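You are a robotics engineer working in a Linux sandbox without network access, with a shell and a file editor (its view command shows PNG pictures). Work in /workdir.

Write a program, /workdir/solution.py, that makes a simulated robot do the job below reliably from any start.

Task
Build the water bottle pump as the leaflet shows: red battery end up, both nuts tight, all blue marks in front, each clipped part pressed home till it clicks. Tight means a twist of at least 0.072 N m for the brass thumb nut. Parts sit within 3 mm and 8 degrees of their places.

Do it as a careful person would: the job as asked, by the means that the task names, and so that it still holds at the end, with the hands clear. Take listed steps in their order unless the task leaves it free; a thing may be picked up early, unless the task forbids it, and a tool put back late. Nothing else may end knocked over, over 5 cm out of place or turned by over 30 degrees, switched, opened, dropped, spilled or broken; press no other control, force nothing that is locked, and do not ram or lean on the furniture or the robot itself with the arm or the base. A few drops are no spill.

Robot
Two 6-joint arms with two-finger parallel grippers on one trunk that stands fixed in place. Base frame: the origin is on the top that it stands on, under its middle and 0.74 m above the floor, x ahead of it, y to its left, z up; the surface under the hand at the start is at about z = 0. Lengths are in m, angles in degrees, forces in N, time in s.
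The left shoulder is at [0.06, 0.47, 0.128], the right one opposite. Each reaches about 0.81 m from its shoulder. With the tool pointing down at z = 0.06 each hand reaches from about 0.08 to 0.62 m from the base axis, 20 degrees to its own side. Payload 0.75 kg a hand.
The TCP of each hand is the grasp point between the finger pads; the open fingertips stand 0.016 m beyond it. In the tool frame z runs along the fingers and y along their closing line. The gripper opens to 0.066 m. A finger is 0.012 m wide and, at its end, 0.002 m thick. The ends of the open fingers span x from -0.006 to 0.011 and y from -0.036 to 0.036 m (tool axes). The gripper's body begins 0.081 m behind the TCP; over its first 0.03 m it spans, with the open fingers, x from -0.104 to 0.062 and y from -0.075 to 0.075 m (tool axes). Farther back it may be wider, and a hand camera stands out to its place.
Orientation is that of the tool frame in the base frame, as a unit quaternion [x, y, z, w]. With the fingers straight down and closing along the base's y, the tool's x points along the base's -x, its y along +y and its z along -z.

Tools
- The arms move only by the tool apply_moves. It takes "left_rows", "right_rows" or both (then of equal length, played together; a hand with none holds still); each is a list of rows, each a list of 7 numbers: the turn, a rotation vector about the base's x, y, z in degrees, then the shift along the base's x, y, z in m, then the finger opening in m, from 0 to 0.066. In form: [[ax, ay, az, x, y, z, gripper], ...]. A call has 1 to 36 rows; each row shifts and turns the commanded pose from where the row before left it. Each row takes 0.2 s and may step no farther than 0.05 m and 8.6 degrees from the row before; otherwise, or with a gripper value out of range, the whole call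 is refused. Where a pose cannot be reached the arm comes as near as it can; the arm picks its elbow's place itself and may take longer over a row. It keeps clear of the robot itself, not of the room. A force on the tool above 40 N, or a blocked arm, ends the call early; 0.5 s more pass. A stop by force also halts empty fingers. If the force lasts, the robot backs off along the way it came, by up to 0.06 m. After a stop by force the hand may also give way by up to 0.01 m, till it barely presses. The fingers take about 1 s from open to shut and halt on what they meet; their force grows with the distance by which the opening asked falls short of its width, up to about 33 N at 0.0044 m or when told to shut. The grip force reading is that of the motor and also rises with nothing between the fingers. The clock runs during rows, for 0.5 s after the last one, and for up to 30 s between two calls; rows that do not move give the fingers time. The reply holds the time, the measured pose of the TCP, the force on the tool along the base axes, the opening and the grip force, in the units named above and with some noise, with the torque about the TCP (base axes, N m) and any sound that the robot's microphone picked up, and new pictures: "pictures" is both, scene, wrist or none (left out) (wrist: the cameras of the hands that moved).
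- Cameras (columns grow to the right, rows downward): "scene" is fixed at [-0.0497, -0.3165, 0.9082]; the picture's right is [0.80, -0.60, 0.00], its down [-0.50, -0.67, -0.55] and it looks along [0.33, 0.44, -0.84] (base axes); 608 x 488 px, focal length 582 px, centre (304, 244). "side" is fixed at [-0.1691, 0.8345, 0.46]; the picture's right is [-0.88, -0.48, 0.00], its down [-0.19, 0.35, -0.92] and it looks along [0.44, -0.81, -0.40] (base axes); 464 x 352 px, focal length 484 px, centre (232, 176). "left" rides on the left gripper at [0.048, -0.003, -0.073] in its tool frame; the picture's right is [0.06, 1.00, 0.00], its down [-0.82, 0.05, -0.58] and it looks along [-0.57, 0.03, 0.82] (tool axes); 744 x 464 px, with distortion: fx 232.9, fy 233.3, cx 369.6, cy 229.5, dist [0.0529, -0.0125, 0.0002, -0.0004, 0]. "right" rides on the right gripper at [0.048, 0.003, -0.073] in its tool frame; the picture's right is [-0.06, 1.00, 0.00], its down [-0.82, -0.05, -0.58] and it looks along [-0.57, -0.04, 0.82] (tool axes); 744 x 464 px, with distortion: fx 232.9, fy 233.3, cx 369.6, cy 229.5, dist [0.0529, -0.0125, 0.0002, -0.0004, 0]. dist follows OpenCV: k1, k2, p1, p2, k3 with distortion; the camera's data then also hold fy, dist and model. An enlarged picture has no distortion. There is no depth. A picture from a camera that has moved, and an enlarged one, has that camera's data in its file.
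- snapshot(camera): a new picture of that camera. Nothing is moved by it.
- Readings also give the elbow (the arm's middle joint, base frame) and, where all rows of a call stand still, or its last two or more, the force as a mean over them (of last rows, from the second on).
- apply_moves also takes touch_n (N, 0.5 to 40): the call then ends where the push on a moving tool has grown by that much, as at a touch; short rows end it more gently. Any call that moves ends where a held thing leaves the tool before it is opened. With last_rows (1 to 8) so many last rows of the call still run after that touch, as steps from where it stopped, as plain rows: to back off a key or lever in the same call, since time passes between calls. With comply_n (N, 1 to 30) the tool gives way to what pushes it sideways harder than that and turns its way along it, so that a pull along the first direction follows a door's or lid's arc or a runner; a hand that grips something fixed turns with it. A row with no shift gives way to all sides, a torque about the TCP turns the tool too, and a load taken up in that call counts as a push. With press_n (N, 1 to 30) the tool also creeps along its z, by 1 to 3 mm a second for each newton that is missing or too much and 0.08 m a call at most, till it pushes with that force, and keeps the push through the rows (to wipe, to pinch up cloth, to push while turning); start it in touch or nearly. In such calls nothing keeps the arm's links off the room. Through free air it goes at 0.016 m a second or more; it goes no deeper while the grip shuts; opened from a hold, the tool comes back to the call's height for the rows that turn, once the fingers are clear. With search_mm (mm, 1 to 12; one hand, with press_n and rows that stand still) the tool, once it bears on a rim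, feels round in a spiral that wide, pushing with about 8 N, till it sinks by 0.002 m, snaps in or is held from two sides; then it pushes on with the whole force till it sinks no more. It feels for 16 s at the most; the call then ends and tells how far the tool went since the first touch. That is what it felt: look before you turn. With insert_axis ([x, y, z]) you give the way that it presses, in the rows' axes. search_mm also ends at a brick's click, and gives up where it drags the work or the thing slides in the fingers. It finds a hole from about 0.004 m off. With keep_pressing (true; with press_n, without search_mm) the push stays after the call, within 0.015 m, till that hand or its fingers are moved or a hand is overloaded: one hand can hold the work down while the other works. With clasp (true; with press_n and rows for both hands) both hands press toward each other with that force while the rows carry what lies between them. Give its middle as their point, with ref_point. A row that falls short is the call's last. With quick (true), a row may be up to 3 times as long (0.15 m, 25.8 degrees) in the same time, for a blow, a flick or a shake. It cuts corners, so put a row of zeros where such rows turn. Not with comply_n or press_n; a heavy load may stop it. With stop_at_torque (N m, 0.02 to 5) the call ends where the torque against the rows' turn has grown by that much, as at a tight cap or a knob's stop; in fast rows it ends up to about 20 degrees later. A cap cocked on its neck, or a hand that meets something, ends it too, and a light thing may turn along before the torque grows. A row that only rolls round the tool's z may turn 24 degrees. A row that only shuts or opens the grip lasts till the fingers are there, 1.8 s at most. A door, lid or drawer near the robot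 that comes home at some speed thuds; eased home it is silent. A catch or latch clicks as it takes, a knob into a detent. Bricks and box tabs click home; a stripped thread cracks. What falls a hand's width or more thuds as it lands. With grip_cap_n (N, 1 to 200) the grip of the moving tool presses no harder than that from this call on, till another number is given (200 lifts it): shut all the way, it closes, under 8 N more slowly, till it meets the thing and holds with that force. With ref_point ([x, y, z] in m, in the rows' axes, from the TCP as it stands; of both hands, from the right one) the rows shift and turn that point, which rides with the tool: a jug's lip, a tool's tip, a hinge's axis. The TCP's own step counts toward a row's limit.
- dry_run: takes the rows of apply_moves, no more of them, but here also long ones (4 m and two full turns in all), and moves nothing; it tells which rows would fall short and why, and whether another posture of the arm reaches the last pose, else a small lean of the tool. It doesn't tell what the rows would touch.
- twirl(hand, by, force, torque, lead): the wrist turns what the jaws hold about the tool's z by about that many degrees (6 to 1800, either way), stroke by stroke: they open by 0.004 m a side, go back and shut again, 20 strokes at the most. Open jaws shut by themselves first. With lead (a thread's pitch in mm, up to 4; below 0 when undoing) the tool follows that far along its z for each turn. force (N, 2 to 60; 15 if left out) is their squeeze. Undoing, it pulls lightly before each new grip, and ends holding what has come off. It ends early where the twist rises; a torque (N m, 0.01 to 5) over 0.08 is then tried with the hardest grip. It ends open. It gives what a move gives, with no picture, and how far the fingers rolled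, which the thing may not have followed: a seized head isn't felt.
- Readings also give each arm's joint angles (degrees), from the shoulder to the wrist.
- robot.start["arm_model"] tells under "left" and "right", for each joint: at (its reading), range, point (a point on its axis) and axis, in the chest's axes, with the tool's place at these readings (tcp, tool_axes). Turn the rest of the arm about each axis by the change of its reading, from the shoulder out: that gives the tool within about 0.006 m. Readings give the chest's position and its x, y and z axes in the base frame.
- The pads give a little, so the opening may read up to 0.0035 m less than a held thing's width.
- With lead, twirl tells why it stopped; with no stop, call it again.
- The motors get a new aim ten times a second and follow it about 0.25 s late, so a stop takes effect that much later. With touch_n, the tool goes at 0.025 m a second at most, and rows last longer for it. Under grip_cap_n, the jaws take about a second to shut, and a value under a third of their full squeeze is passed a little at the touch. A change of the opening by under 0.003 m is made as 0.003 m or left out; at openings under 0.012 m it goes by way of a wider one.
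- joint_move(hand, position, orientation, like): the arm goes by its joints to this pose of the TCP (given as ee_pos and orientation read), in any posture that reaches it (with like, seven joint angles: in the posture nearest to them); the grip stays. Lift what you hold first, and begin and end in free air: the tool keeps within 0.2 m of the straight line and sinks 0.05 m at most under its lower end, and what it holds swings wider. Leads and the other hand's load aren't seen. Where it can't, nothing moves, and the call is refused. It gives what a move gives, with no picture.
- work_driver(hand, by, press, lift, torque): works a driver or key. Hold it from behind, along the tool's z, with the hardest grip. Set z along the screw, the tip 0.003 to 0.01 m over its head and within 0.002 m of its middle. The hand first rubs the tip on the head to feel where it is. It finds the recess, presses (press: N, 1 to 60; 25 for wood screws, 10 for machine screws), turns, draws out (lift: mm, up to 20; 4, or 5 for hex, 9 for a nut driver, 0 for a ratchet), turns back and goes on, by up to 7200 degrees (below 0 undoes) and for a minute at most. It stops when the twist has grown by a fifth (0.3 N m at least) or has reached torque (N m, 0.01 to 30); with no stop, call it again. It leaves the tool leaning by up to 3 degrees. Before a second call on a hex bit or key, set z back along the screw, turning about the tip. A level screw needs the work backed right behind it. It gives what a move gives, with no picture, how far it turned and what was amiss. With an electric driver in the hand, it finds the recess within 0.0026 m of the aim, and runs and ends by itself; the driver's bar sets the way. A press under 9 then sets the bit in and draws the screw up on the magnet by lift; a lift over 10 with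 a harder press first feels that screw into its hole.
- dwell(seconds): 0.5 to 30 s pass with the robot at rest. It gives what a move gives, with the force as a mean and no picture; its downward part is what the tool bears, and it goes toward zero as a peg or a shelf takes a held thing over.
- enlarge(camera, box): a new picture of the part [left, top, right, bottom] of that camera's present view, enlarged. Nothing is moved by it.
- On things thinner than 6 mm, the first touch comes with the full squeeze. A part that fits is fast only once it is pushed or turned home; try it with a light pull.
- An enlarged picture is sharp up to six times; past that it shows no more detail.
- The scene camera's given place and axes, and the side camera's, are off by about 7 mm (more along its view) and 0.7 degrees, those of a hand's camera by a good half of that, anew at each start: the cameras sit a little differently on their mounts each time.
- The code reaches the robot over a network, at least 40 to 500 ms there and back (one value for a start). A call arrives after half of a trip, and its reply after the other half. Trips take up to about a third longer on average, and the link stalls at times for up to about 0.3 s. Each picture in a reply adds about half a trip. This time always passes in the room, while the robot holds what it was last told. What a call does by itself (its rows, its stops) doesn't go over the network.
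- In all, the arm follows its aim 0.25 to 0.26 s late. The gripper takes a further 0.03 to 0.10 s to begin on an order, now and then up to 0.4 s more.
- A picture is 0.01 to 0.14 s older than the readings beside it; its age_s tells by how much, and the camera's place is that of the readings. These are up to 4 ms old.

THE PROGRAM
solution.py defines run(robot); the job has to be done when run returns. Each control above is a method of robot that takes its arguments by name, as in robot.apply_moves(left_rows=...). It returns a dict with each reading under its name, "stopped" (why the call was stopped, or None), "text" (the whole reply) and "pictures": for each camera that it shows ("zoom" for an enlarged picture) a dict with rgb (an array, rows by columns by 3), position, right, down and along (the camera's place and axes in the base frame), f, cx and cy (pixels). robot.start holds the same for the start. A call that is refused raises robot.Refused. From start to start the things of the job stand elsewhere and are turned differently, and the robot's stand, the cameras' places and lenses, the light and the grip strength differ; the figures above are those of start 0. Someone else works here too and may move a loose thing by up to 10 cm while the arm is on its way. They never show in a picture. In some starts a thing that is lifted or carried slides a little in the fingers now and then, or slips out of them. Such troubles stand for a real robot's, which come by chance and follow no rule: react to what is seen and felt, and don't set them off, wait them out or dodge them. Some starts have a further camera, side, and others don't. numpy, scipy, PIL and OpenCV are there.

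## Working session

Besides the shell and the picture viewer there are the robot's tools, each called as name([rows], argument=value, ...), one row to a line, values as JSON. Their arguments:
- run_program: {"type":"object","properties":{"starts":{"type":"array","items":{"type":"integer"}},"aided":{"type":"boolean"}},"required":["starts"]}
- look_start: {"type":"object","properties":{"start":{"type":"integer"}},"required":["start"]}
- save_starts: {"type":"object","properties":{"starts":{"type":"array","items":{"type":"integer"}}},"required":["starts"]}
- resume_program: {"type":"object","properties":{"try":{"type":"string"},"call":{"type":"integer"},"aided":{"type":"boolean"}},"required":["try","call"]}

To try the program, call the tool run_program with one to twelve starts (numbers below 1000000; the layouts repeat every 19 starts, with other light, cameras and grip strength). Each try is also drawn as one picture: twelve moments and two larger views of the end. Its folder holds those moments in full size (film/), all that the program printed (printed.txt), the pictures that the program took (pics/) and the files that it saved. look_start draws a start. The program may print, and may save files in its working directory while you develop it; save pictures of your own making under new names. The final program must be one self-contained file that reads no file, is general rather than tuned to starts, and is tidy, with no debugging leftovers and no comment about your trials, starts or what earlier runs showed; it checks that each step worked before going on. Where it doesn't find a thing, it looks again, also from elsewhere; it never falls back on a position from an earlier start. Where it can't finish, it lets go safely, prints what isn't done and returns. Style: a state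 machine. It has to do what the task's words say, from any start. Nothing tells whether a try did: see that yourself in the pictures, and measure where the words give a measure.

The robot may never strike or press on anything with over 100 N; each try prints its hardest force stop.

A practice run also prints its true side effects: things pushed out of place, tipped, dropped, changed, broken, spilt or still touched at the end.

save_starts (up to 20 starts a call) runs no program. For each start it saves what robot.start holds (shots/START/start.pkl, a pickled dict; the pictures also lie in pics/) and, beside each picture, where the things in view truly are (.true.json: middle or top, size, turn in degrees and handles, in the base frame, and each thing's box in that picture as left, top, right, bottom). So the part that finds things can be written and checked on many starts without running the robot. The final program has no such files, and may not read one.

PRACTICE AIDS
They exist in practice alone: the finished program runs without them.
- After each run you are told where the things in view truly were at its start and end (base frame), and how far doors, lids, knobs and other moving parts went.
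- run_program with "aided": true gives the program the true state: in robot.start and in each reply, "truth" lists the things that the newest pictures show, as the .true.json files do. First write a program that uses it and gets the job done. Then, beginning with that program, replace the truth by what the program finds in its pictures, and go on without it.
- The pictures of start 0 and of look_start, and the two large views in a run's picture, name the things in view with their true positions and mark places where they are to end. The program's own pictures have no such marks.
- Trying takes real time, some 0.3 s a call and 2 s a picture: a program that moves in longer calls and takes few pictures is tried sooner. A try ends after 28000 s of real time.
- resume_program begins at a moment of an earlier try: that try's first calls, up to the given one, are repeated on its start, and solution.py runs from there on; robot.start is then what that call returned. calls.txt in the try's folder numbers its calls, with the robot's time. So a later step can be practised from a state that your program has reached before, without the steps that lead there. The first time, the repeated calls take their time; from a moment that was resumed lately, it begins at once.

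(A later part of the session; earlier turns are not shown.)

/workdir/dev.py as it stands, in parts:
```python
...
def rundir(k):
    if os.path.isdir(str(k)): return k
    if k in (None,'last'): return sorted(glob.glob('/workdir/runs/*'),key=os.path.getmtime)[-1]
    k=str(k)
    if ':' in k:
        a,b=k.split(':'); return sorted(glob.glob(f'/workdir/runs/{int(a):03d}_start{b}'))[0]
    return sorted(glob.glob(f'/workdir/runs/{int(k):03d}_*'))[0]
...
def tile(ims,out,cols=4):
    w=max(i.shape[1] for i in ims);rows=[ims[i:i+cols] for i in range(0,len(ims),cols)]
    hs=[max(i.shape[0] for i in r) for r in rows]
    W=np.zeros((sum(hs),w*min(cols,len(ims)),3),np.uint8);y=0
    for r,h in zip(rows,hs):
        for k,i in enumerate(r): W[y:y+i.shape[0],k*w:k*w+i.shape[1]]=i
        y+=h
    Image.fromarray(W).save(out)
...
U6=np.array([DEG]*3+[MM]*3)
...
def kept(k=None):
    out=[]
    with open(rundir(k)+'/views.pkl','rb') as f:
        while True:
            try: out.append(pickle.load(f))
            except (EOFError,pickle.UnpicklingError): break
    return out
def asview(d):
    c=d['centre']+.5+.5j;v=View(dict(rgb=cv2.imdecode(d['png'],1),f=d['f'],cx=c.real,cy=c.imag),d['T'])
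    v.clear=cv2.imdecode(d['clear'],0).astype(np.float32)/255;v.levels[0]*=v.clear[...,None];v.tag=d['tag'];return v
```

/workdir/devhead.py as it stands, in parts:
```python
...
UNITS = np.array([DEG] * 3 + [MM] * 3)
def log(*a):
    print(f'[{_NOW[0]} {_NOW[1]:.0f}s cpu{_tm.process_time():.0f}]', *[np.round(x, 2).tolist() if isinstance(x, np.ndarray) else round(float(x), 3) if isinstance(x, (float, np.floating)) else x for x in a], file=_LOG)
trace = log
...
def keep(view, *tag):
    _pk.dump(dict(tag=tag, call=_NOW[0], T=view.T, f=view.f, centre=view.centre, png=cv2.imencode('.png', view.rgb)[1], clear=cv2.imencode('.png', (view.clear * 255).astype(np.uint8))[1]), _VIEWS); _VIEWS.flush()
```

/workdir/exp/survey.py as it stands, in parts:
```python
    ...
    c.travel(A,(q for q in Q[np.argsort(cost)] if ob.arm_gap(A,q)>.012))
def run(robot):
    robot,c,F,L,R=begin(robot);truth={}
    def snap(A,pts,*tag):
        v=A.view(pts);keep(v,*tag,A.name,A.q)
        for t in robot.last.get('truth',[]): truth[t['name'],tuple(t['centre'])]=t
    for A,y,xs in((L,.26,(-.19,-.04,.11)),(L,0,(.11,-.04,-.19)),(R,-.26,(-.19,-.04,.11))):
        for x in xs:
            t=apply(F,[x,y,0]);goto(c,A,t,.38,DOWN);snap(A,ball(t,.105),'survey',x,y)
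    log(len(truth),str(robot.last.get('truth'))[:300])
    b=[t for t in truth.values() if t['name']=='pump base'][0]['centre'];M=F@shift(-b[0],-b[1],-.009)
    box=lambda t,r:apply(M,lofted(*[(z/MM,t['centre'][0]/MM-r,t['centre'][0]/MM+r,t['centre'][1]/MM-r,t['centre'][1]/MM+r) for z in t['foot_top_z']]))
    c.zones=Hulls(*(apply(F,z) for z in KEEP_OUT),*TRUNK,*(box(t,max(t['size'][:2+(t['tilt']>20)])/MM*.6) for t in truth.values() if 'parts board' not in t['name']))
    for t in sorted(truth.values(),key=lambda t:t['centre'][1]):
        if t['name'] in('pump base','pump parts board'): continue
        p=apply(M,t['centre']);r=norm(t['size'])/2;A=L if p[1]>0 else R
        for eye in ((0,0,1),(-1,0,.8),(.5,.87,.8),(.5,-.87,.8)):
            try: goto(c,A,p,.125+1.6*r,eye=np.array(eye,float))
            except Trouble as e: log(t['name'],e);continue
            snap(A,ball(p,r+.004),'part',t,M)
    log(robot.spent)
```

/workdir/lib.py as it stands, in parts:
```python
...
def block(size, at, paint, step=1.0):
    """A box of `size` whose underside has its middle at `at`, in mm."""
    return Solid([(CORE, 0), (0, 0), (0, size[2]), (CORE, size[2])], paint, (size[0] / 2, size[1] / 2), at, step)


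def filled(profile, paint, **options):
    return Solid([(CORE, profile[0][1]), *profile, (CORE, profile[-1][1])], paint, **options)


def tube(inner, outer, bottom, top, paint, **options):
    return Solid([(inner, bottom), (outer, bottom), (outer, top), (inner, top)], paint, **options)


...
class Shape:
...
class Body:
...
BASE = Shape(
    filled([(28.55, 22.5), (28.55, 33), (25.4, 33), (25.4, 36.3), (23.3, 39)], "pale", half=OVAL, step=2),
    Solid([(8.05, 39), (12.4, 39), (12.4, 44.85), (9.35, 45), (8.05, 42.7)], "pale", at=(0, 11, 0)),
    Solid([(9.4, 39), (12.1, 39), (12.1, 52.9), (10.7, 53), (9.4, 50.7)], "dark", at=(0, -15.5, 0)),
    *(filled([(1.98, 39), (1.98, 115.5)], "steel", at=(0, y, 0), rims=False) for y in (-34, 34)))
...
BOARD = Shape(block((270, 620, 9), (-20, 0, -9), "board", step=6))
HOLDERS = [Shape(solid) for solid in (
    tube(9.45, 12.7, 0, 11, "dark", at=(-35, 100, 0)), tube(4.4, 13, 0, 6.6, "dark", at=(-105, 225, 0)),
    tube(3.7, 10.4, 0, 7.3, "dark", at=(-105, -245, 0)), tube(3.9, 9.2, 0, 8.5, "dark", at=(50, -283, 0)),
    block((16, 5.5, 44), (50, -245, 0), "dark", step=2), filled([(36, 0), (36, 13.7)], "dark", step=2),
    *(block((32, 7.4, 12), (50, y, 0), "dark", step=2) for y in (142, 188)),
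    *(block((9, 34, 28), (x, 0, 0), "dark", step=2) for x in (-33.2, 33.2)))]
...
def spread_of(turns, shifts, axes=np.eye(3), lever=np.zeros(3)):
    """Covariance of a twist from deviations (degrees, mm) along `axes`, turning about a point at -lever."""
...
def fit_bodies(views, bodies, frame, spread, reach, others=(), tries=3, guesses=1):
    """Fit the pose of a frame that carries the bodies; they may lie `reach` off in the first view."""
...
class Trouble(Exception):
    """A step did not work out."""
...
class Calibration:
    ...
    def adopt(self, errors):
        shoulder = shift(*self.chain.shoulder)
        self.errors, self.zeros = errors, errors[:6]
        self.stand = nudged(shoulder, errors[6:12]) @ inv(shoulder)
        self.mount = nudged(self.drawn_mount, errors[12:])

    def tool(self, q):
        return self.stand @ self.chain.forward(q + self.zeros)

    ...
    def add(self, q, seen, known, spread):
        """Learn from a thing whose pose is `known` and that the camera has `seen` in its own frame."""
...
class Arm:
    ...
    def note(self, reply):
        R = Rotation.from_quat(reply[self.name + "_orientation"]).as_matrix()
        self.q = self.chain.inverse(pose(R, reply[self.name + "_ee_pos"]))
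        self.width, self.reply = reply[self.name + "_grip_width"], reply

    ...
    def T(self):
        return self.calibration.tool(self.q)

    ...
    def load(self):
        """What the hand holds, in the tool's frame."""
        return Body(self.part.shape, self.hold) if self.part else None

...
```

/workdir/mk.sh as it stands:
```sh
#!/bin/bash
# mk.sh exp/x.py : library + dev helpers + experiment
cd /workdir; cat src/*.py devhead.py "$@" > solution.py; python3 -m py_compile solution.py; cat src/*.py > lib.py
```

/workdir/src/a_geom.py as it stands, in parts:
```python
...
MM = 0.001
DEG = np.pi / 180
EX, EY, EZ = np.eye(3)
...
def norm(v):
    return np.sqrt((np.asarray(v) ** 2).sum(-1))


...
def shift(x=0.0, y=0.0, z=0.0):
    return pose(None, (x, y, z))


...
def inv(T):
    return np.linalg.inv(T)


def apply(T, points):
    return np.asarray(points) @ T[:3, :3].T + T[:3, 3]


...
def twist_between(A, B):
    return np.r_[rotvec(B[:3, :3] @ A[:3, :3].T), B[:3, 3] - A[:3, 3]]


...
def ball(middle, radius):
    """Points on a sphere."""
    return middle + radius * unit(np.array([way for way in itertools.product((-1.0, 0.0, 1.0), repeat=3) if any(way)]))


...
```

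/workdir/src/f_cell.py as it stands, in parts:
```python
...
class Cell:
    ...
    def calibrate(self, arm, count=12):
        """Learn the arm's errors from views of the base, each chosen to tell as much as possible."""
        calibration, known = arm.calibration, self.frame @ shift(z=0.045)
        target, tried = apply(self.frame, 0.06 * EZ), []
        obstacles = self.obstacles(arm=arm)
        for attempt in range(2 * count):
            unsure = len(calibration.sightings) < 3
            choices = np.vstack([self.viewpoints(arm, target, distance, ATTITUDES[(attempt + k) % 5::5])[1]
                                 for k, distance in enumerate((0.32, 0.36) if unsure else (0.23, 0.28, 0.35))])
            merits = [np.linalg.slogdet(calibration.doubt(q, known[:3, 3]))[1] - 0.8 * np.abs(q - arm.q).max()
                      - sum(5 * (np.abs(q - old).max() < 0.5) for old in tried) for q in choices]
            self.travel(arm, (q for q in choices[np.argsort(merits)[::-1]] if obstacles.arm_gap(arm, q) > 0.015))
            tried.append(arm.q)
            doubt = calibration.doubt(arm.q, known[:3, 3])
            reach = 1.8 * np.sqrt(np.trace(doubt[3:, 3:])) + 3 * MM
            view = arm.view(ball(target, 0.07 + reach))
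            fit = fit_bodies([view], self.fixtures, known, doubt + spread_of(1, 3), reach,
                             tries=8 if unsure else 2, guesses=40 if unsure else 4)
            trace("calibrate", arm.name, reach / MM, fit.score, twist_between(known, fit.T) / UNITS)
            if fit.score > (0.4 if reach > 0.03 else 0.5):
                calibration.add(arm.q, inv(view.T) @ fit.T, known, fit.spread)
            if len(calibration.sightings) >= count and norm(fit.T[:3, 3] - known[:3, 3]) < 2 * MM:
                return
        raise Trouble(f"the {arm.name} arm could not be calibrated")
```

```bash
cd /workdir && python3 - <<'EOF'
s=open('src/f_cell.py').read()
a=s.index("            doubt = calibration.doubt(arm.q, known[:3, 3])");b=s.index("        raise Trouble(f\"the {arm.name} arm could not be calibrated\")")
s=s[:a]+'''            doubt = calibration.doubt(arm.q, known[:3, 3]) + spread_of(0.7 + 0.5 * misses, 2 + 6 * misses)
            reach, seen = 1.8 * np.sqrt(np.trace(doubt[3:, 3:])), known
            for reach in [reach, 0.012] if reach > 0.015 else [reach]:
                frame = seen @ inv(known) @ self.frame
                view = arm.view(ball(apply(frame, 0.06 * EZ), 0.068 + reach))
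                fit = fit_bodies([view], [Body(body.shape, frame) for body in self.fixtures], seen, doubt, reach,
                                 tries=8 if reach > 0.01 else 2, guesses=40 if reach > 0.01 else 4)
                seen, doubt = fit.T, spread_of(2, 8)
            trace("calibrate", arm.name, reach / MM, fit.score, twist_between(known, fit.T) / UNITS)
            keep(view, "calibrate", arm.name, arm.q, fit.T, fit.score)
            misses = min(misses + 1, 4) if fit.score < 0.5 else 0
            if not misses:
                calibration.add(arm.q, inv(view.T) @ fit.T, known, fit.spread)
                if len(calibration.sightings) >= count and norm(fit.T[:3, 3] - known[:3, 3]) < 2 * MM:
                    return
'''+s[b:]
s=s.replace("target, tried = apply(self.frame, 0.06 * EZ), []","target, tried, misses = apply(self.frame, 0.06 * EZ), [], 0")
open('src/f_cell.py','w').write(s)
s=open('exp/survey.py').read()
s=s.replace("for t in robot.last.get('truth',[]): truth[t['name'],tuple(t['centre'])]=t","for t in robot.last.get('truth',[]):\n            if 'size' in t and max(t['size'])<.13: truth[t['name'],tuple(t['centre'])]=t\n            else: rest[t['name']]=t")
s=s.replace("truth={}","truth={};rest={}").replace("log(len(truth),str(robot.last.get('truth'))[:300])","log(len(truth),[{k:v for k,v in t.items() if k!='box'} for t in rest.values() if 'size' in t])")
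s=s.replace("def run(robot):","@guarded\ndef run(robot):")
open('exp/survey.py','w').write(s)
EOF
cat >> devhead.py <<'EOF'
def guarded(f):
    def g(robot):
        import traceback
        try: f(robot)
        except Exception as e:
            log(traceback.format_exc()); print('EXC', repr(e)[:150])
    return g
EOF
./mk.sh exp/survey.py
```

```text
(no output)
```

run_program(starts=[0,6,13,11,15,2], aided=true)

```text
start 0: the program ran to its end; ended at 415 s after 187 calls; force stops 0; side effects: none; picture: runs/013_start0/film.png
truly, at the start (base frame, m): red valve middle [0.343, 0.182, 0.017], turned -21.0 degrees; blue battery middle [0.297, 0.214, 0.042], turned 35.0 degrees; white spacer middle [0.31, 0.25, 0.043], turned -90.0 degrees; white spacer middle [0.31, 0.31, 0.043], turned -90.0 degrees; green circuit board middle [0.395, 0.25, 0.027], turned -90.0 degrees; blue lamp ring middle [0.327, -0.161, 0.013], turned -132.0 degrees; pump head middle [0.277, 0.409, 0.016], turned -47.0 degrees; pump motor middle [0.408, 0.337, 0.021], turned -145.0 degrees; brass thumb nut middle [0.24, -0.015, 0.014], turned -90.0 degrees; brass thumb nut middle [0.24, -0.07, 0.014], turned -90.0 degrees; black pump shell middle [0.437, -0.036, 0.038], turned 108.0 degrees; grey pump lid middle [0.312, -0.068, 0.022], turned -74.0 degrees; silver key middle [0.165, -0.171, 0.008], turned 10.0 degrees; steel spout middle [0.461, -0.191, 0.013], turned -1.0 degrees; pump base middle [0.345, 0.085, 0.067], turned -90.0 degrees; pump parts board middle [0.325, 0.085, 0.026], turned -90.0 degrees
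truly, at the end (base frame, m): red valve middle [0.343, 0.182, 0.017], turned -21.0 degrees; blue battery middle [0.297, 0.214, 0.042], turned 35.0 degrees; white spacer middle [0.31, 0.25, 0.043], turned -90.0 degrees; white spacer middle [0.31, 0.31, 0.043], turned -90.0 degrees; green circuit board middle [0.395, 0.25, 0.027], turned -90.0 degrees; blue lamp ring middle [0.327, -0.161, 0.013], turned -132.0 degrees; pump head middle [0.277, 0.409, 0.016], turned -47.0 degrees; pump motor middle [0.408, 0.337, 0.021], turned -145.0 degrees; brass thumb nut middle [0.24, -0.015, 0.014], turned -90.0 degrees; brass thumb nut middle [0.24, -0.07, 0.014], turned -90.0 degrees; black pump shell middle [0.437, -0.036, 0.038], turned 108.0 degrees; grey pump lid middle [0.312, -0.068, 0.022], turned -74.0 degrees; silver key middle [0.165, -0.171, 0.008], turned 10.0 degrees; steel spout middle [0.461, -0.191, 0.013], turned -1.0 degrees; tea towel middle [0.291, 0.532, 0.02], its own corners [[0.404, 0.457, 0.029], [0.404, 0.606, 0.005], [0.19, 0.606, 0.005], [0.182, 0.461, 0.024]], 25% lying open; white towel tub middle [0.293, 0.53, 0.025], turned -90.0 degrees

start 6: the program ran to its end; ended at 428 s after 191 calls; force stops 0; side effects: none; picture: runs/013_start6/film.png
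truly, at the start (base frame, m): red valve middle [0.202, 0.203, 0.017], turned 159.0 degrees; blue battery middle [0.334, 0.154, 0.042], turned 174.0 degrees; white spacer middle [0.31, 0.2, 0.043], turned -90.0 degrees; white spacer middle [0.31, 0.26, 0.043], turned -90.0 degrees; green circuit board middle [0.395, 0.2, 0.027], turned -90.0 degrees; blue lamp ring middle [0.185, -0.221, 0.011], turned 117.0 degrees; pump head middle [0.148, 0.351, 0.011], turned 178.0 degrees; pump motor middle [0.246, 0.0, 0.021], turned 163.0 degrees; brass thumb nut middle [0.247, -0.109, 0.014], turned 171.0 degrees; brass thumb nut middle [0.259, -0.173, 0.014], turned -151.0 degrees; black pump shell middle [0.448, -0.11, 0.038], turned 12.0 degrees; grey pump lid middle [0.32, -0.1, 0.022], turned -90.0 degrees; silver key middle [0.315, -0.269, 0.017], turned 114.0 degrees; steel spout middle [0.394, -0.203, 0.016], turned -166.0 degrees; pump base middle [0.345, 0.035, 0.067], turned -90.0 degrees; pump parts board middle [0.325, 0.035, 0.026], turned -90.0 degrees
truly, at the end (base frame, m): red valve middle [0.202, 0.203, 0.017], turned 159.0 degrees; blue battery middle [0.334, 0.154, 0.042], turned 174.0 degrees; white spacer middle [0.31, 0.2, 0.043], turned -90.0 degrees; white spacer middle [0.31, 0.26, 0.043], turned -90.0 degrees; green circuit board middle [0.395, 0.2, 0.027], turned -90.0 degrees; blue lamp ring middle [0.185, -0.221, 0.011], turned 117.0 degrees; pump head middle [0.148, 0.351, 0.011], turned 178.0 degrees; pump motor middle [0.246, 0.001, 0.021], turned 93.0 degrees; brass thumb nut middle [0.247, -0.109, 0.014], turned 171.0 degrees; brass thumb nut middle [0.27, -0.119, 0.014], turned -136.0 degrees; black pump shell middle [0.448, -0.11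, 0.038], turned 12.0 degrees; grey pump lid middle [0.32, -0.1, 0.022], turned -90.0 degrees; silver key middle [0.315, -0.269, 0.017], turned 114.0 degrees; steel spout middle [0.394, -0.203, 0.016], turned -166.0 degrees; tea towel middle [0.291, 0.482, 0.02], its own corners [[0.404, 0.407, 0.029], [0.404, 0.556, 0.005], [0.19, 0.556, 0.005], [0.182, 0.411, 0.024]], 25% lying open; white towel tub middle [0.293, 0.48, 0.025], turned -90.0 degrees

start 13: the program ran to its end; ended at 414 s after 195 calls; force stops 0; side effects: none; picture: runs/013_start13/film.png
truly, at the start (base frame, m): red valve middle [0.253, 0.326, 0.017], turned -168.0 degrees; blue battery middle [0.291, 0.198, 0.042], turned 102.0 degrees; white spacer middle [0.31, 0.25, 0.043], turned -90.0 degrees; white spacer middle [0.31, 0.31, 0.043], turned -90.0 degrees; green circuit board middle [0.395, 0.25, 0.027], turned -90.0 degrees; blue lamp ring middle [0.349, -0.128, 0.013], turned -88.0 degrees; pump head middle [0.386, 0.337, 0.02], turned 35.0 degrees; pump motor middle [0.366, 0.175, 0.021], turned 150.0 degrees; brass thumb nut middle [0.269, -0.031, 0.014], turned 159.0 degrees; brass thumb nut middle [0.251, -0.122, 0.014], turned -123.0 degrees; black pump shell middle [0.436, -0.029, 0.038], turned -178.0 degrees; grey pump lid middle [0.32, -0.05, 0.022], turned -90.0 degrees; silver key middle [0.196, -0.155, 0.017], turned -171.0 degrees; steel spout middle [0.395, -0.165, 0.038], turned -90.0 degrees; tea towel middle [0.291, 0.532, 0.02], its own corners [[0.404, 0.457, 0.029], [0.404, 0.606, 0.005], [0.19, 0.606, 0.005], [0.182, 0.461, 0.024]], 25% lying open; white towel tub middle [0.293, 0.53, 0.025], turned -90.0 degrees
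truly, at the end (base frame, m): red valve middle [0.253, 0.326, 0.017], turned -168.0 degrees; blue battery middle [0.291, 0.198, 0.042], turned 102.0 degrees; white spacer middle [0.31, 0.25, 0.043], turned -90.0 degrees; white spacer middle [0.31, 0.31, 0.043], turned -90.0 degrees; green circuit board middle [0.395, 0.25, 0.027], turned -90.0 degrees; blue lamp ring middle [0.349, -0.128, 0.013], turned -88.0 degrees; pump head middle [0.386, 0.337, 0.02], turned 35.0 degrees; pump motor middle [0.366, 0.175, 0.021], turned 150.0 degrees; brass thumb nut middle [0.269, -0.031, 0.014], turned 159.0 degrees; brass thumb nut middle [0.251, -0.122, 0.014], turned -123.0 degrees; black pump shell middle [0.436, -0.029, 0.038], turned -178.0 degrees; grey pump lid middle [0.32, -0.05, 0.022], turned -90.0 degrees; silver key middle [0.196, -0.155, 0.017], turned -171.0 degrees; steel spout middle [0.395, -0.165, 0.038], turned -90.0 degrees; pump base middle [0.345, 0.085, 0.067], turned -90.0 degrees; pump parts board middle [0.325, 0.085, 0.026], turned -90.0 degrees

start 11: the program ran to its end; ended at 397 s after 184 calls; force stops 0; side effects: none; picture: runs/013_start11/film.png
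truly, at the start (base frame, m): red valve middle [0.272, 0.296, 0.017], turned 65.0 degrees; blue battery middle [0.31, 0.185, 0.042], turned -90.0 degrees; white spacer middle [0.31, 0.25, 0.043], turned -90.0 degrees; white spacer middle [0.31, 0.31, 0.043], turned -90.0 degrees; green circuit board middle [0.395, 0.25, 0.027], turned -90.0 degrees; blue lamp ring middle [0.28, -0.158, 0.013], turned -55.0 degrees; pump head middle [0.481, 0.248, 0.013], turned 90.0 degrees; pump motor middle [0.406, 0.359, 0.021], turned -65.0 degrees; brass thumb nut middle [0.24, -0.015, 0.014], turned -90.0 degrees; brass thumb nut middle [0.225, -0.123, 0.014], turned 25.0 degrees; black pump shell middle [0.458, 0.132, 0.038], turned -118.0 degrees; grey pump lid middle [0.124, -0.117, 0.013], turned 133.0 degrees; silver key middle [0.306, -0.243, 0.008], turned 65.0 degrees; steel spout middle [0.428, -0.185, 0.015], turned 40.0 degrees; pump base middle [0.345, 0.085, 0.067], turned -90.0 degrees; pump parts board middle [0.325, 0.085, 0.026], turned -90.0 degrees
truly, at the end (base frame, m): red valve middle [0.272, 0.296, 0.017], turned 65.0 degrees; blue battery middle [0.31, 0.185, 0.042], turned -90.0 degrees; white spacer middle [0.31, 0.25, 0.043], turned -90.0 degrees; white spacer middle [0.31, 0.31, 0.043], turned -90.0 degrees; green circuit board middle [0.395, 0.25, 0.027], turned -90.0 degrees; blue lamp ring middle [0.28, -0.158, 0.013], turned -55.0 degrees; pump head middle [0.481, 0.248, 0.013], turned 90.0 degrees; pump motor middle [0.406, 0.359, 0.021], turned -65.0 degrees; brass thumb nut middle [0.24, -0.015, 0.014], turned -90.0 degrees; brass thumb nut middle [0.225, -0.123, 0.014], turned 25.0 degrees; black pump shell middle [0.458, 0.132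, 0.038], turned -118.0 degrees; grey pump lid middle [0.124, -0.117, 0.013], turned 133.0 degrees; silver key middle [0.306, -0.243, 0.008], turned 65.0 degrees; steel spout middle [0.428, -0.185, 0.015], turned 40.0 degrees; green staff t-shirt middle [0.588, 0.398, 0.048], its own corners (two of the hem, then the upper outer ends) [[0.682, 0.406, 0.008], [0.578, 0.379, 0.006], [0.668, 0.527, 0.016], [0.657, 0.338, 0.005]], the middle of its top edge [0.477, 0.43, 0.008], 12% lying open; pump base middle [0.345, 0.085, 0.067], turned -90.0 degrees

start 15: the program ran to its end; ended at 402 s after 191 calls; force stops 0; side effects: none; picture: runs/013_start15/film.png
truly, at the start (base frame, m): red valve middle [0.294, 0.128, 0.017], turned -22.0 degrees; blue battery middle [0.31, 0.185, 0.042], turned -90.0 degrees; white spacer middle [0.31, 0.25, 0.043], turned -90.0 degrees; white spacer middle [0.31, 0.31, 0.043], turned -90.0 degrees; green circuit board middle [0.395, 0.25, 0.027], turned -90.0 degrees; blue lamp ring middle [0.344, -0.239, 0.009], turned 163.0 degrees; pump head middle [0.177, 0.267, 0.015], turned -84.0 degrees; pump motor middle [0.202, 0.203, 0.021], turned 27.0 degrees; brass thumb nut middle [0.256, -0.041, 0.014], turned -76.0 degrees; brass thumb nut middle [0.247, -0.082, 0.014], turned -60.0 degrees; black pump shell middle [0.381, -0.158, 0.056], turned 177.0 degrees; grey pump lid middle [0.169, -0.069, 0.018], turned 88.0 degrees; silver key middle [0.256, -0.167, 0.016], turned -174.0 degrees; steel spout middle [0.416, 0.094, 0.016], turned 120.0 degrees; pump base middle [0.345, 0.085, 0.067], turned -90.0 degrees; pump parts board middle [0.325, 0.085, 0.026], turned -90.0 degrees
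truly, at the end (base frame, m): red valve middle [0.294, 0.128, 0.017], turned -22.0 degrees; blue battery middle [0.31, 0.185, 0.042], turned -90.0 degrees; white spacer middle [0.31, 0.25, 0.043], turned -90.0 degrees; white spacer middle [0.31, 0.31, 0.043], turned -90.0 degrees; green circuit board middle [0.395, 0.25, 0.027], turned -90.0 degrees; blue lamp ring middle [0.344, -0.239, 0.009], turned 163.0 degrees; pump head middle [0.177, 0.267, 0.015], turned -84.0 degrees; pump motor middle [0.202, 0.203, 0.021], turned 27.0 degrees; brass thumb nut middle [0.256, -0.041, 0.014], turned -76.0 degrees; brass thumb nut middle [0.247, -0.082, 0.014], turned -60.0 degrees; black pump shell middle [0.381, -0.158, 0.056], turned 177.0 degrees; grey pump lid middle [0.169, -0.069, 0.018], turned 88.0 degrees; silver key middle [0.256, -0.167, 0.016], turned -174.0 degrees; steel spout middle [0.416, 0.094, 0.016], turned 120.0 degrees; pump base middle [0.345, 0.085, 0.067], turned -90.0 degrees; pump parts board middle [0.325, 0.085, 0.026], turned -90.0 degrees

start 2: the program ran to its end; ended at 397 s after 188 calls; force stops 0; side effects: none; picture: runs/013_start2/film.png
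truly, at the start (base frame, m): red valve middle [0.284, 0.089, 0.017], turned -16.0 degrees; blue battery middle [0.296, 0.21, 0.042], turned -46.0 degrees; white spacer middle [0.31, 0.25, 0.043], turned -90.0 degrees; white spacer middle [0.31, 0.31, 0.043], turned -90.0 degrees; green circuit board middle [0.395, 0.25, 0.027], turned -90.0 degrees; blue lamp ring middle [0.352, -0.177, 0.013], turned 150.0 degrees; pump head middle [0.253, 0.183, 0.02], turned 93.0 degrees; pump motor middle [0.231, 0.431, 0.012], turned -140.0 degrees; brass thumb nut middle [0.24, -0.015, 0.014], turned -90.0 degrees; brass thumb nut middle [0.238, -0.114, 0.014], turned -102.0 degrees; black pump shell middle [0.447, -0.019, 0.038], turned -28.0 degrees; grey pump lid middle [0.32, -0.05, 0.022], turned -90.0 degrees; silver key middle [0.167, -0.127, 0.008], turned 61.0 degrees; steel spout middle [0.469, -0.115, 0.011], turned 142.0 degrees; pump base middle [0.345, 0.085, 0.067], turned -90.0 degrees; pump parts board middle [0.325, 0.085, 0.026], turned -90.0 degrees
truly, at the end (base frame, m): red valve middle [0.284, 0.089, 0.017], turned -16.0 degrees; blue battery middle [0.296, 0.21, 0.042], turned -46.0 degrees; white spacer middle [0.31, 0.25, 0.043], turned -90.0 degrees; white spacer middle [0.31, 0.31, 0.043], turned -90.0 degrees; green circuit board middle [0.395, 0.25, 0.027], turned -90.0 degrees; blue lamp ring middle [0.352, -0.177, 0.013], turned 150.0 degrees; pump head middle [0.253, 0.183, 0.02], turned 93.0 degrees; pump motor middle [0.231, 0.431, 0.012], turned -140.0 degrees; brass thumb nut middle [0.24, -0.015, 0.014], turned -90.0 degrees; brass thumb nut middle [0.238, -0.114, 0.014], turned -102.0 degrees; black pump shell middle [0.447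, -0.019, 0.038], turned -28.0 degrees; grey pump lid middle [0.32, -0.05, 0.022], turned -90.0 degrees; silver key middle [0.152, -0.187, 0.007], turned 58.0 degrees; steel spout middle [0.469, -0.115, 0.011], turned 142.0 degrees; tea towel middle [0.291, 0.532, 0.02], its own corners [[0.404, 0.457, 0.029], [0.404, 0.606, 0.005], [0.19, 0.606, 0.005], [0.182, 0.461, 0.024]], 25% lying open; white towel tub middle [0.293, 0.53, 0.025], turned -90.0 degrees
```

```bash
cd /workdir; for d in runs/013_*; do echo $d; grep calibrate $d/log.txt | awk '{printf "%s ", $7}'; echo; grep -v calibrate $d/log.txt | tail -n +4 | cut -c1-200; done; grep -v calibrate runs/013_start11/log.txt | sed -n 3p
```

```text
runs/013_start0
0.652 0.606 0.628 0.666 0.643 0.614 0.605 0.654 0.624 0.713 0.67 0.667 0.66 0.691 0.661 0.65 0.685 0.637 0.684 0.629 0.67 0.657 0.731 0.646 
[87 168s cpu9] silver key the right arm has no clear way
[187 415s cpu15] {'joint_move': [2, 1.45], 'apply_moves': [93, 252.02], 'enlarge': [92, 53.9]}
runs/013_start11
0.654 0.658 0.676 0.649 0.639 0.657 0.62 0.609 0.661 0.678 0.678 0.616 0.517 0.696 0.718 0.644 0.679 0.726 0.735 0.712 0.612 0.732 0.748 0.748 
[95 172s cpu15] blue lamp ring the right arm has no clear way
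[109 211s cpu19] grey pump lid the right arm has no clear way
[184 397s cpu24] {'joint_move': [2, 1.51], 'apply_moves': [91, 242.29], 'enlarge': [91, 49.96]}
runs/013_start13
0.687 0.644 0.643 0.717 0.667 0.679 0.647 0.613 0.646 0.714 0.653 0.65 0.398 0.359 0.631 0.611 0.634 0.664 0.635 0.59 0.704 0.642 0.631 0.649 0.661 0.708 
[93 166s cpu12] silver key the right arm has no clear way
[195 414s cpu20] {'joint_move': [2, 1.67], 'apply_moves': [97, 259.43], 'enlarge': [96, 52.68]}
runs/013_start15
0.494 0.584 0.624 0.566 0.637 0.599 0.648 0.651 0.635 0.631 0.671 0.625 0.659 0.527 0.688 0.628 0.619 0.718 0.701 0.598 0.697 0.679 0.664 0.683 0.671 
[113 218s cpu13] grey pump lid the right arm has no clear way
[191 402s cpu19] {'joint_move': [2, 1.61], 'apply_moves': [95, 249.17], 'enlarge': [94, 52.41]}
runs/013_start2
0.637 0.567 0.573 0.624 0.621 0.604 0.576 0.602 0.557 0.655 0.629 0.629 0.551 0.634 0.599 0.564 0.651 0.615 0.623 0.635 0.643 0.595 0.559 0.589 
[136 278s cpu14] red valve the left arm has no clear way
[188 396s cpu17] {'joint_move': [2, 1.55], 'apply_moves': [94, 348.12], 'enlarge': [92, 50.38]}
runs/013_start6
0.624 0.63 0.62 0.692 0.622 0.583 0.647 0.602 0.639 0.66 0.612 0.652 0.363 0.63 0.718 0.629 0.69 0.609 0.68 0.687 0.613 0.624 0.661 0.594 0.646 
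[191 427s cpu17] {'joint_move': [2, 1.68], 'apply_moves': [94, 256.37], 'enlarge': [95, 62.1]}
[75 130s cpu9] 15 [{'name': 'white towel tub', 'centre': [0.293, 0.53, 0.025], 'size': [0.16, 0.23, 0.05], 'yaw': -90.0, 'tilt': 0, 'foot_top_z': [0.0, 0.05]}, {'name': 'grey laundry tub', 'centre': [0.58, 0.42, 0.043], 'size': [0.29, 0.22, 0.085], 'yaw': -90.0, 'tilt': 0, 'foot_top_z': [0.0, 0.085]}, {'name': 'bottle pump leaflet', 'centre': [0.615, 0.02, 0.133], 'size': [0.42, 0.193, 0.265], 'yaw': -90.0, 'tilt': 0, 'foot_top_z': [0.0, 0.265]}, {'name': 'pump parts board', 'centre': [0.325, 0.085, 0.026], 'size': [0.62, 0.27, 0.053], 'yaw': -90.0, 'tilt': 0, 'foot_top_z': [0.0, 0.053]}]
```

```bash
cd /workdir && for d in runs/013_*; do grep -o "'bottle pump leaflet', 'centre': [^]]*]\|laundry tub', 'centre': [^]]*]" $d/log.txt | tr '\n' ' '; echo; done; cat > t1.py <<'EOF'
from dev import *
K=kept('13:13')
ims=[];seen=set()
for d in K:
    if d['tag'][0]=='part':
        n=d['tag'][1]['name'];k=sum(1 for s in seen if s[0]==n);seen.add((n,k))
        if k in(0,1) :
            im=cv2.imdecode(d['png'],1)[:,141:603];ims.append(cv2.resize((255*(im/255.)**.7).astype(np.uint8),(320,320),interpolation=cv2.INTER_AREA))
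tile(ims,'v/a.png',6)
EOF
python3 t1.py
```

```text
laundry tub', 'centre': [0.58, 0.42, 0.043] 'bottle pump leaflet', 'centre': [0.621, 0.009, 0.133] 
laundry tub', 'centre': [0.58, 0.42, 0.043] 'bottle pump leaflet', 'centre': [0.615, 0.02, 0.133] 
laundry tub', 'centre': [0.58, 0.42, 0.043] 'bottle pump leaflet', 'centre': [0.619, 0.024, 0.133] 
laundry tub', 'centre': [0.58, 0.42, 0.043] 
laundry tub', 'centre': [0.58, 0.42, 0.043] 'bottle pump leaflet', 'centre': [0.621, -0.018, 0.133] 
laundry tub', 'centre': [0.58, 0.37, 0.043] 
```

View /workdir/v/a.png

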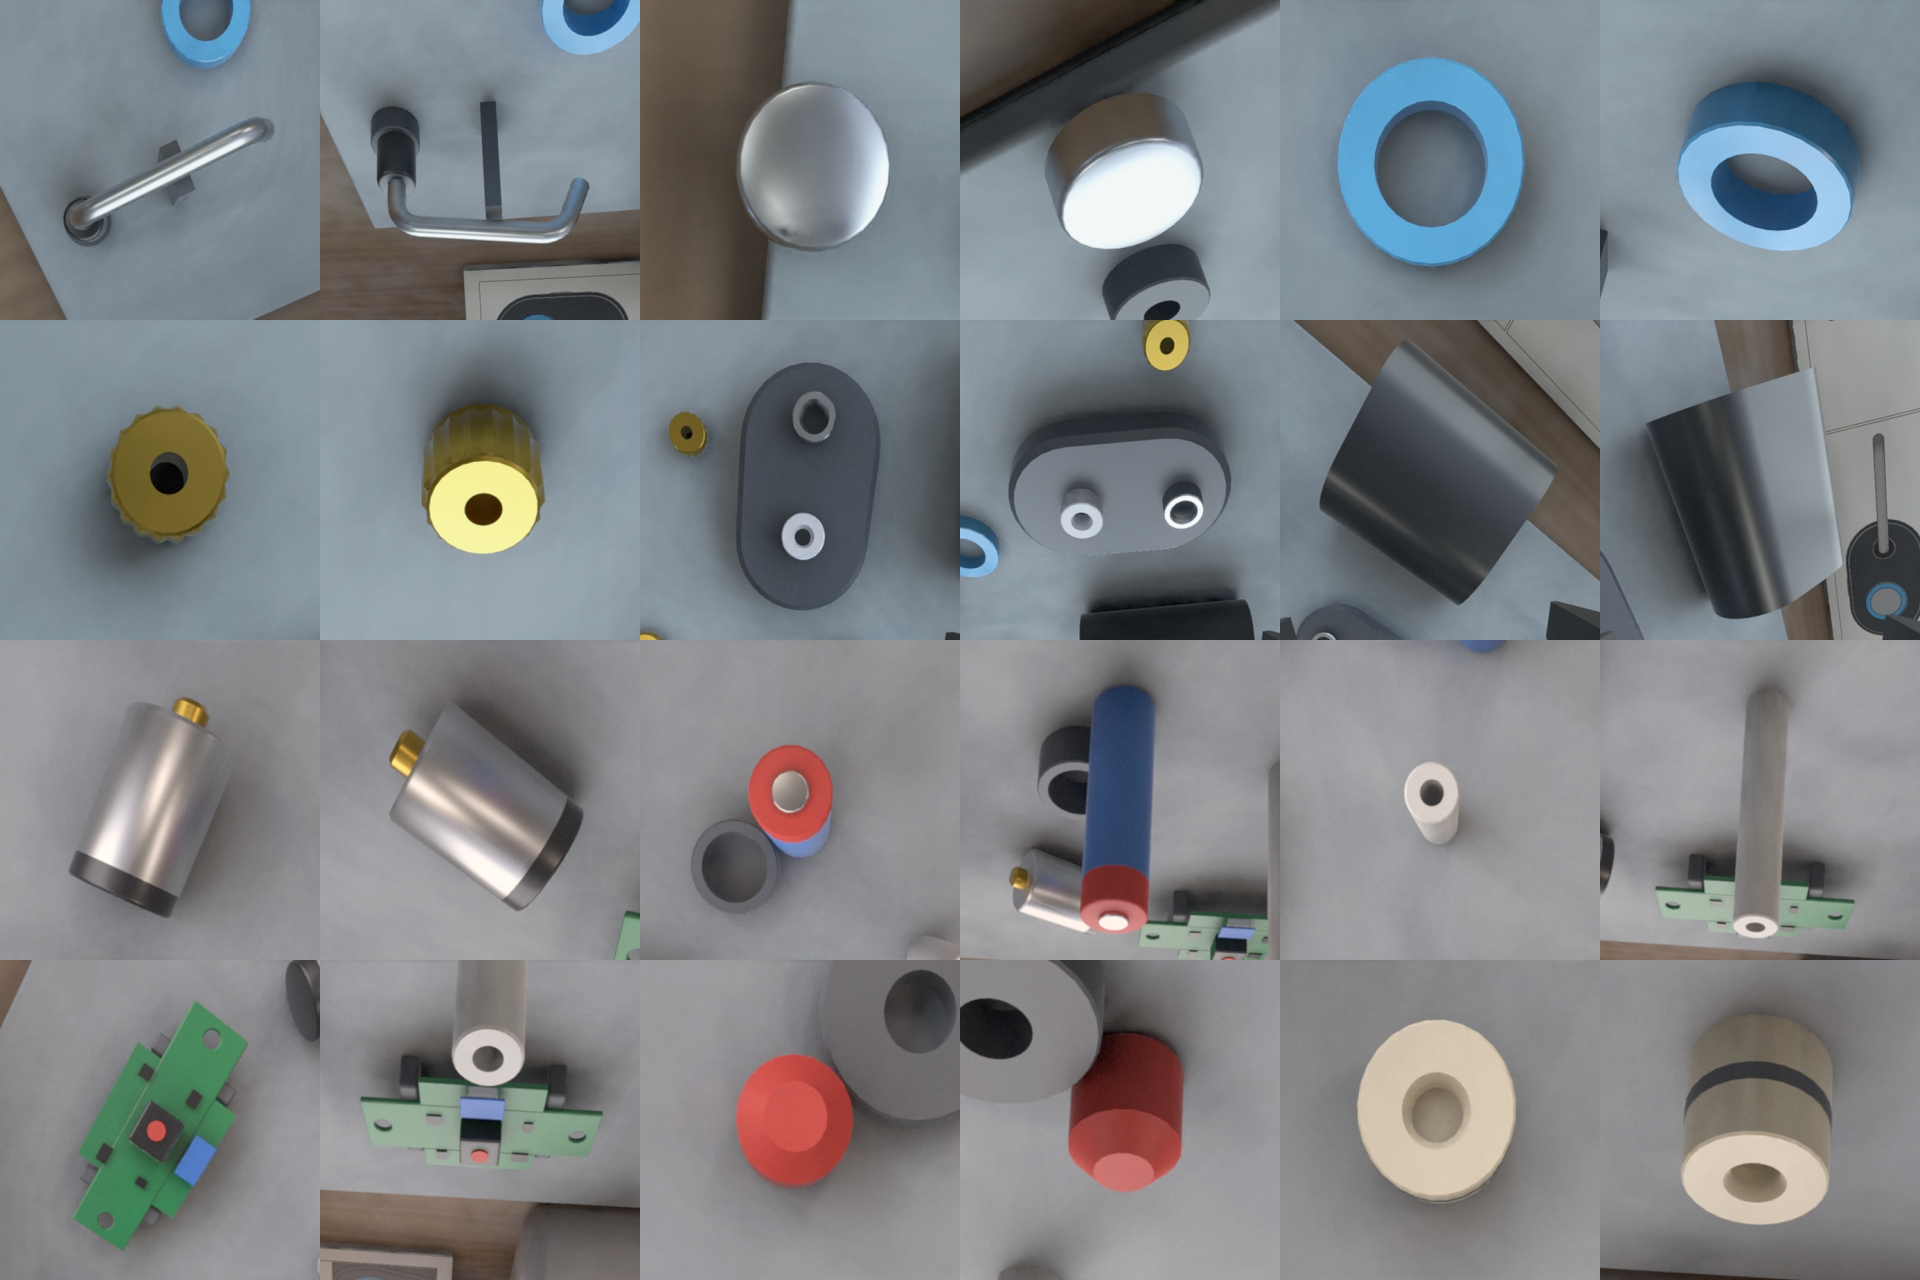

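```bash
cd /workdir && cat > t2.py <<'EOF'
from bundle import *
runs=['13:0','13:13','13:2','13:11']
def make(P):
    b=block((P('bx',269),P('by',618),9),(P('bcx',-20),P('bcy',0),-9),'board',step=4)
    return Shape(b,*BASE.solids,
     tube(P('a0',9.45),P('a1',12.7),0,P('a2',11),'dark',at=(P('ax',-35),P('ay',100),0)),
     tube(P('b0',4.4),P('b1',13),0,P('b2',6.6),'dark',at=(P('bbx',-105),P('bby',225),0)),
     tube(P('c0',3.7),P('c1',10.4),0,P('c2',7.3),'dark',at=(P('cx',-105),P('cy',-245),0)),
     filled([(P('n0',36),0),(P('n0',36),P('n1',13.7))],'dark',step=2),
     *(block((P('k0',9),P('k1',34),P('k2',28)),(s*P('kx',33.2),0,0),'dark',step=2) for s in(-1,1)))
for r in runs:
    C=pickle.load(open(rundir(r)+'/cal.pkl','rb'));st=load(r)[0][2]
    class Rb: start=st
    F=C['F'];known=F@shift(z=.045);K=[d for d in kept(r) if d['tag'][0]=='calibrate' and d['tag'][4]>.5]
    for i,h in enumerate(('left','right')):
      for name,shapes in (('all',[BOARD,BASE,*HOLDERS]),('noboard',[BASE,*HOLDERS]),('base',[BASE])):
        A=Arm(Rb,h);c=A.calibration;sd=[]
        for d in K:
            if d['tag'][1]!=h: continue
            v=asview(d);fr=d['tag'][3]@shift(z=-.045)
            f=fit_bodies([v],[Body(s,fr) for s in shapes],d['tag'][3],spread_of(3,10),0)
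            c.add(d['tag'][2],inv(v.T)@f.T,known,f.spread);sd.append(np.sqrt(np.diag(f.spread))/U6)
        res=np.array([twist_between(c.tool(q)@c.mount@s,k)/U6 for q,s,k,w in c.sightings])
        print(r,h,name,res.std(0),np.mean(sd,0),(c.errors[12:]/U6),c.errors[1:5]/DEG)
EOF
python3 t2.py
```

```text
13:0 left all [0.14 0.16 0.06 0.23 0.18 0.35] [0.08 0.07 0.06 0.11 0.13 0.26] [ 0.06 -0.24  0.35 -1.89  0.7   1.76] [ 0.51  0.28  1.77 -0.52]
13:0 left noboard [0.14 0.14 0.05 0.24 0.18 0.28] [0.07 0.09 0.06 0.1  0.12 0.24] [ 0.07 -0.25  0.18 -1.88  0.62  2.11] [ 0.38  0.31  1.77 -0.52]
13:0 left base [0.14 0.12 0.07 0.18 0.19 0.31] [0.13 0.11 0.09 0.12 0.15 0.27] [ 0.07 -0.24 -0.02 -1.91  0.47  2.09] [ 0.31  0.31  1.76 -0.51]
13:0 right all [0.09 0.14 0.08 0.18 0.21 0.31] [0.06 0.06 0.05 0.09 0.17 0.26] [ 0.07  0.29 -0.15  1.79  0.71 -1.66] [ 1.04 -0.59 -3.82 -1.21]
13:0 right noboard [0.08 0.09 0.07 0.14 0.25 0.3 ] [0.06 0.07 0.05 0.09 0.16 0.26] [ 0.07  0.29 -0.13  1.72  0.74 -1.1 ] [ 0.79 -0.56 -3.81 -1.2 ]
13:0 right base [0.17 0.16 0.1  0.23 0.35 0.35] [0.13 0.09 0.08 0.1  0.18 0.27] [ 0.02  0.31 -0.04  1.67  0.56 -1.47] [ 0.63 -0.55 -3.78 -1.17]
13:13 left all [0.1  0.12 0.06 0.15 0.16 0.43] [0.08 0.07 0.07 0.09 0.12 0.24] [ 0.18  0.07 -0.03 -1.34 -1.3  -3.66] [ 0.23  0.1   4.   -0.64]
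13:13 left noboard [0.08 0.12 0.04 0.13 0.2  0.4 ] [0.08 0.1  0.06 0.08 0.11 0.24] [ 0.15  0.08 -0.04 -1.42 -1.52 -3.24] [ 0.07  0.1   4.   -0.62]
13:13 left base [0.11 0.09 0.1  0.14 0.23 0.32] [0.12 0.11 0.1  0.09 0.13 0.25] [ 0.15  0.09 -0.12 -1.53 -1.56 -3.09] [-0.01  0.1   3.99 -0.63]
13:13 right all [0.06 0.1  0.08 0.15 0.22 0.25] [0.06 0.06 0.05 0.1  0.17 0.27] [-0.23  0.1   0.02  1.32  2.87 -1.26] [0.74 0.07 1.74 1.39]
13:13 right noboard [0.05 0.09 0.07 0.15 0.28 0.29] [0.06 0.07 0.05 0.09 0.17 0.27] [-0.22  0.13  0.01  1.07  2.94 -0.81] [0.53 0.1  1.75 1.39]
13:13 right base [0.09 0.05 0.06 0.11 0.21 0.18] [0.12 0.09 0.07 0.1  0.18 0.28] [-0.22  0.12  0.01  1.22  2.95 -1.37] [0.32 0.08 1.8  1.47]
13:2 left all [0.23 0.18 0.09 0.21 0.28 0.4 ] [0.08 0.07 0.06 0.11 0.13 0.26] [-0.11  0.03  0.38  5.64 -1.78 -2.61] [ 0.68  0.02  4.32 -1.79]
13:2 left noboard [0.21 0.13 0.05 0.15 0.26 0.23] [0.08 0.09 0.06 0.1  0.12 0.25] [-0.05  0.06  0.23  5.44 -1.64 -2.12] [ 0.5   0.03  4.31 -1.79]
13:2 left base [0.2  0.11 0.1  0.19 0.31 0.3 ] [0.14 0.11 0.1  0.12 0.15 0.28] [-0.08  0.1  -0.    5.16 -1.99 -1.96] [ 0.44  0.01  4.31 -1.79]
13:2 right all [0.06 0.14 0.1  0.2  0.38 0.41] [0.06 0.07 0.05 0.11 0.18 0.28] [-0.06  0.03  0.17  1.16 -3.08 -8.27] [ 0.67  0.01  4.46 -2.02]
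13:2 right noboard [0.06 0.09 0.11 0.16 0.41 0.49] [0.06 0.07 0.05 0.11 0.17 0.27] [-0.06  0.05  0.09  0.94 -3.11 -7.6 ] [ 0.28  0.05  4.48 -2.  ]
13:2 right base [0.19 0.12 0.13 0.18 0.43 0.35] [0.13 0.1  0.09 0.12 0.2  0.29] [-0.07  0.08  0.09  0.85 -3.19 -8.11] [ 0.11  0.03  4.51 -1.94]
13:11 left all [0.38 0.24 0.09 1.04 0.44 0.42] [0.07 0.08 0.06 0.08 0.12 0.24] [ 0.02  0.13  0.08 -1.59  0.11 -3.09] [0.29 0.22 4.44 2.15]
13:11 left noboard [0.36 0.2  0.15 1.03 0.43 0.41] [0.07 0.09 0.05 0.08 0.11 0.23] [ 0.02  0.15  0.05 -1.69  0.09 -2.77] [0.21 0.26 4.44 2.13]
13:11 left base [0.14 0.11 0.11 1.04 0.41 0.44] [0.12 0.1  0.09 0.08 0.12 0.24] [ 0.01  0.17 -0.03 -1.86 -0.03 -2.87] [0.1  0.22 4.43 2.16]
13:11 right all [0.11 0.14 0.06 0.1  0.28 0.29] [0.07 0.07 0.05 0.09 0.15 0.26] [ 0.04 -0.21 -0.01 -2.43 -0.03  1.22] [ 0.32 -0.13  0.27  1.74]
13:11 right noboard [0.12 0.1  0.04 0.1  0.28 0.3 ] [0.06 0.07 0.05 0.09 0.14 0.25] [ 0.04 -0.18 -0.04 -2.65 -0.04  1.67] [ 0.22 -0.1   0.27  1.72]
13:11 right base [0.08 0.08 0.06 0.13 0.16 0.21] [0.11 0.09 0.08 0.09 0.15 0.25] [ 0.01 -0.14  0.03 -2.83 -0.13  1.33] [-0.07 -0.1   0.31  1.75]
```

```bash
cd /workdir && cat > t3.py <<'EOF'
from dev import *
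for r in ['13:11','13:2','13:6']:
    C=pickle.load(open(rundir(r)+'/cal.pkl','rb'));R=load(r);st=R[0][2]
    class Rb: start=st
    K=[d for d in kept(r) if d['tag'][0]=='calibrate' and d['tag'][4]>.5 and d['tag'][1]=='left']
    A=Arm(Rb,'left');c=A.calibration;c.adopt(C['cal'][0][0])
    for d,(q,s,k,w) in zip(K,C['cal'][0][2]):
        n=d['call'];p=R[n][2]['pictures']['zoom']
        if R[n-1][0]!='apply_moves': continue
        A.note(R[n-1][2])
        print(r,n,twist_between(c.tool(q)@c.mount@s,k)/U6,(q-A.q)/DEG,p.get('age_s'),R[n][2].get('time_s'),R[n-1][2]['time_s'])
print(R[n][2]['text'],list(R[n][2]))
EOF
python3 t3.py | cut -c1-220 | sed -n '1,22p;$p'
```

```text
13:11 38 [-0.09  0.01 -0.05  0.16 -0.22 -0.32] [-0.04  0.04 -0.01 -0.02  0.02  0.05] 0.087 None 70.4
13:11 40 [-0.02  0.13  0.02 -0.53  0.15  0.27] [-0.03 -0.08  0.18  0.06 -0.03  0.  ] 0.085 None 74.8
13:11 42 [-0.09  0.08 -0.12  0.24 -0.02  0.28] [ 0.02  0.03 -0.05 -0.13  0.13  0.01] 0.08 None 78.5
13:11 44 [-0.05 -0.06 -0.06 -0.46 -0.58  0.32] [ 0.   -0.05  0.09 -0.08 -0.19  0.06] 0.083 None 83.8
13:11 46 [ 0.03  0.02 -0.08  0.04 -0.2  -0.54] [ 0.03 -0.    0.06 -0.13 -0.08  0.19] 0.089 None 86.7
13:11 48 [ 0.19 -0.01  0.2   0.25 -0.36 -0.31] [ 0.01 -0.13  0.3  -0.05 -0.23  0.13] 0.072 None 89.6
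13:11 50 [ 0.15 -0.15  0.07 -0.32  0.27  0.28] [ 0.02 -0.04  0.05  0.04 -0.03  0.1 ] 0.067 None 93.1
13:11 52 [ 0.05  0.25  0.21 -3.5   1.14 -0.69] [ 0.03 -0.26  0.55  0.04 -0.38  0.15] 0.089 None 96.7
13:11 54 [ 0.08  0.07  0.04  0.43 -0.16 -0.15] [-0.02 -0.06  0.12  0.13 -0.2   0.07] 0.073 None 99.2
13:11 56 [-0.03 -0.1  -0.02  0.01  0.04 -0.32] [ 0.05  0.02  0.    0.01 -0.    0.06] 0.061 None 103.2
13:2 38 [ 0.04 -0.05 -0.01 -0.09 -0.4  -0.58] [ 0.01 -0.06  0.04  0.01 -0.09 -0.02] 0.021 None 72.0
13:2 40 [ 0.18  0.03 -0.08 -0.1   0.2   0.07] [-0.03  0.04 -0.15  0.07  0.09 -0.04] 0.039 None 76.3
13:2 42 [ 0.14 -0.04  0.1   0.1  -0.03 -0.29] [-0.01  0.03 -0.12  0.04  0.14 -0.03] 0.037 None 79.9
13:2 44 [ 0.2  -0.18  0.14  0.07 -0.01 -0.05] [-0.02 -0.04  0.03  0.05  0.04 -0.04] 0.031 None 84.5
13:2 46 [-0.06 -0.09  0.03  0.13 -0.37 -0.48] [ 0.    0.09 -0.22  0.07  0.13 -0.11] 0.043 None 88.6
13:2 48 [-0.11 -0.25 -0.07  0.13 -0.25 -0.47] [ 0.02 -0.02 -0.11 -0.1   0.04  0.11] 0.046 None 92.6
13:2 50 [-0.14 -0.05  0.02  0.41 -0.11 -0.64] [-0.05  0.06 -0.19 -0.09  0.17  0.11] 0.047 None 95.2
13:2 52 [-0.01  0.16 -0.07 -0.15  0.15 -0.05] [ 0.06 -0.07  0.1   0.03 -0.02 -0.03] 0.036 None 102.3
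13:2 54 [ 0.05  0.27 -0.21  0.03  0.41  0.64] [ 0.03  0.08 -0.15 -0.07  0.07 -0.07] 0.044 None 104.8
13:2 56 [-0.01  0.04 -0.01  0.39  0.01  0.29] [ 0.11  0.01  0.02 -0.02  0.07  0.16] 0.028 None 107.4
13:6 41 [ 0.02 -0.01 -0.01  0.32 -0.06 -0.1 ] [-0.    0.06 -0.03 -0.03  0.14 -0.21] 0.043 None 82.2
13:6 43 [ 0.05  0.04 -0.07 -0.35  0.19  0.44] [ 0.05  0.09 -0.16 -0.13  0.08 -0.05] 0.037 None 86.7
3.80 times; it has an f, cx and cy of its own ['stopped', 'text', '3.80 times; it has an f, cx and cy of its own', 'truth', 'pictures']
```

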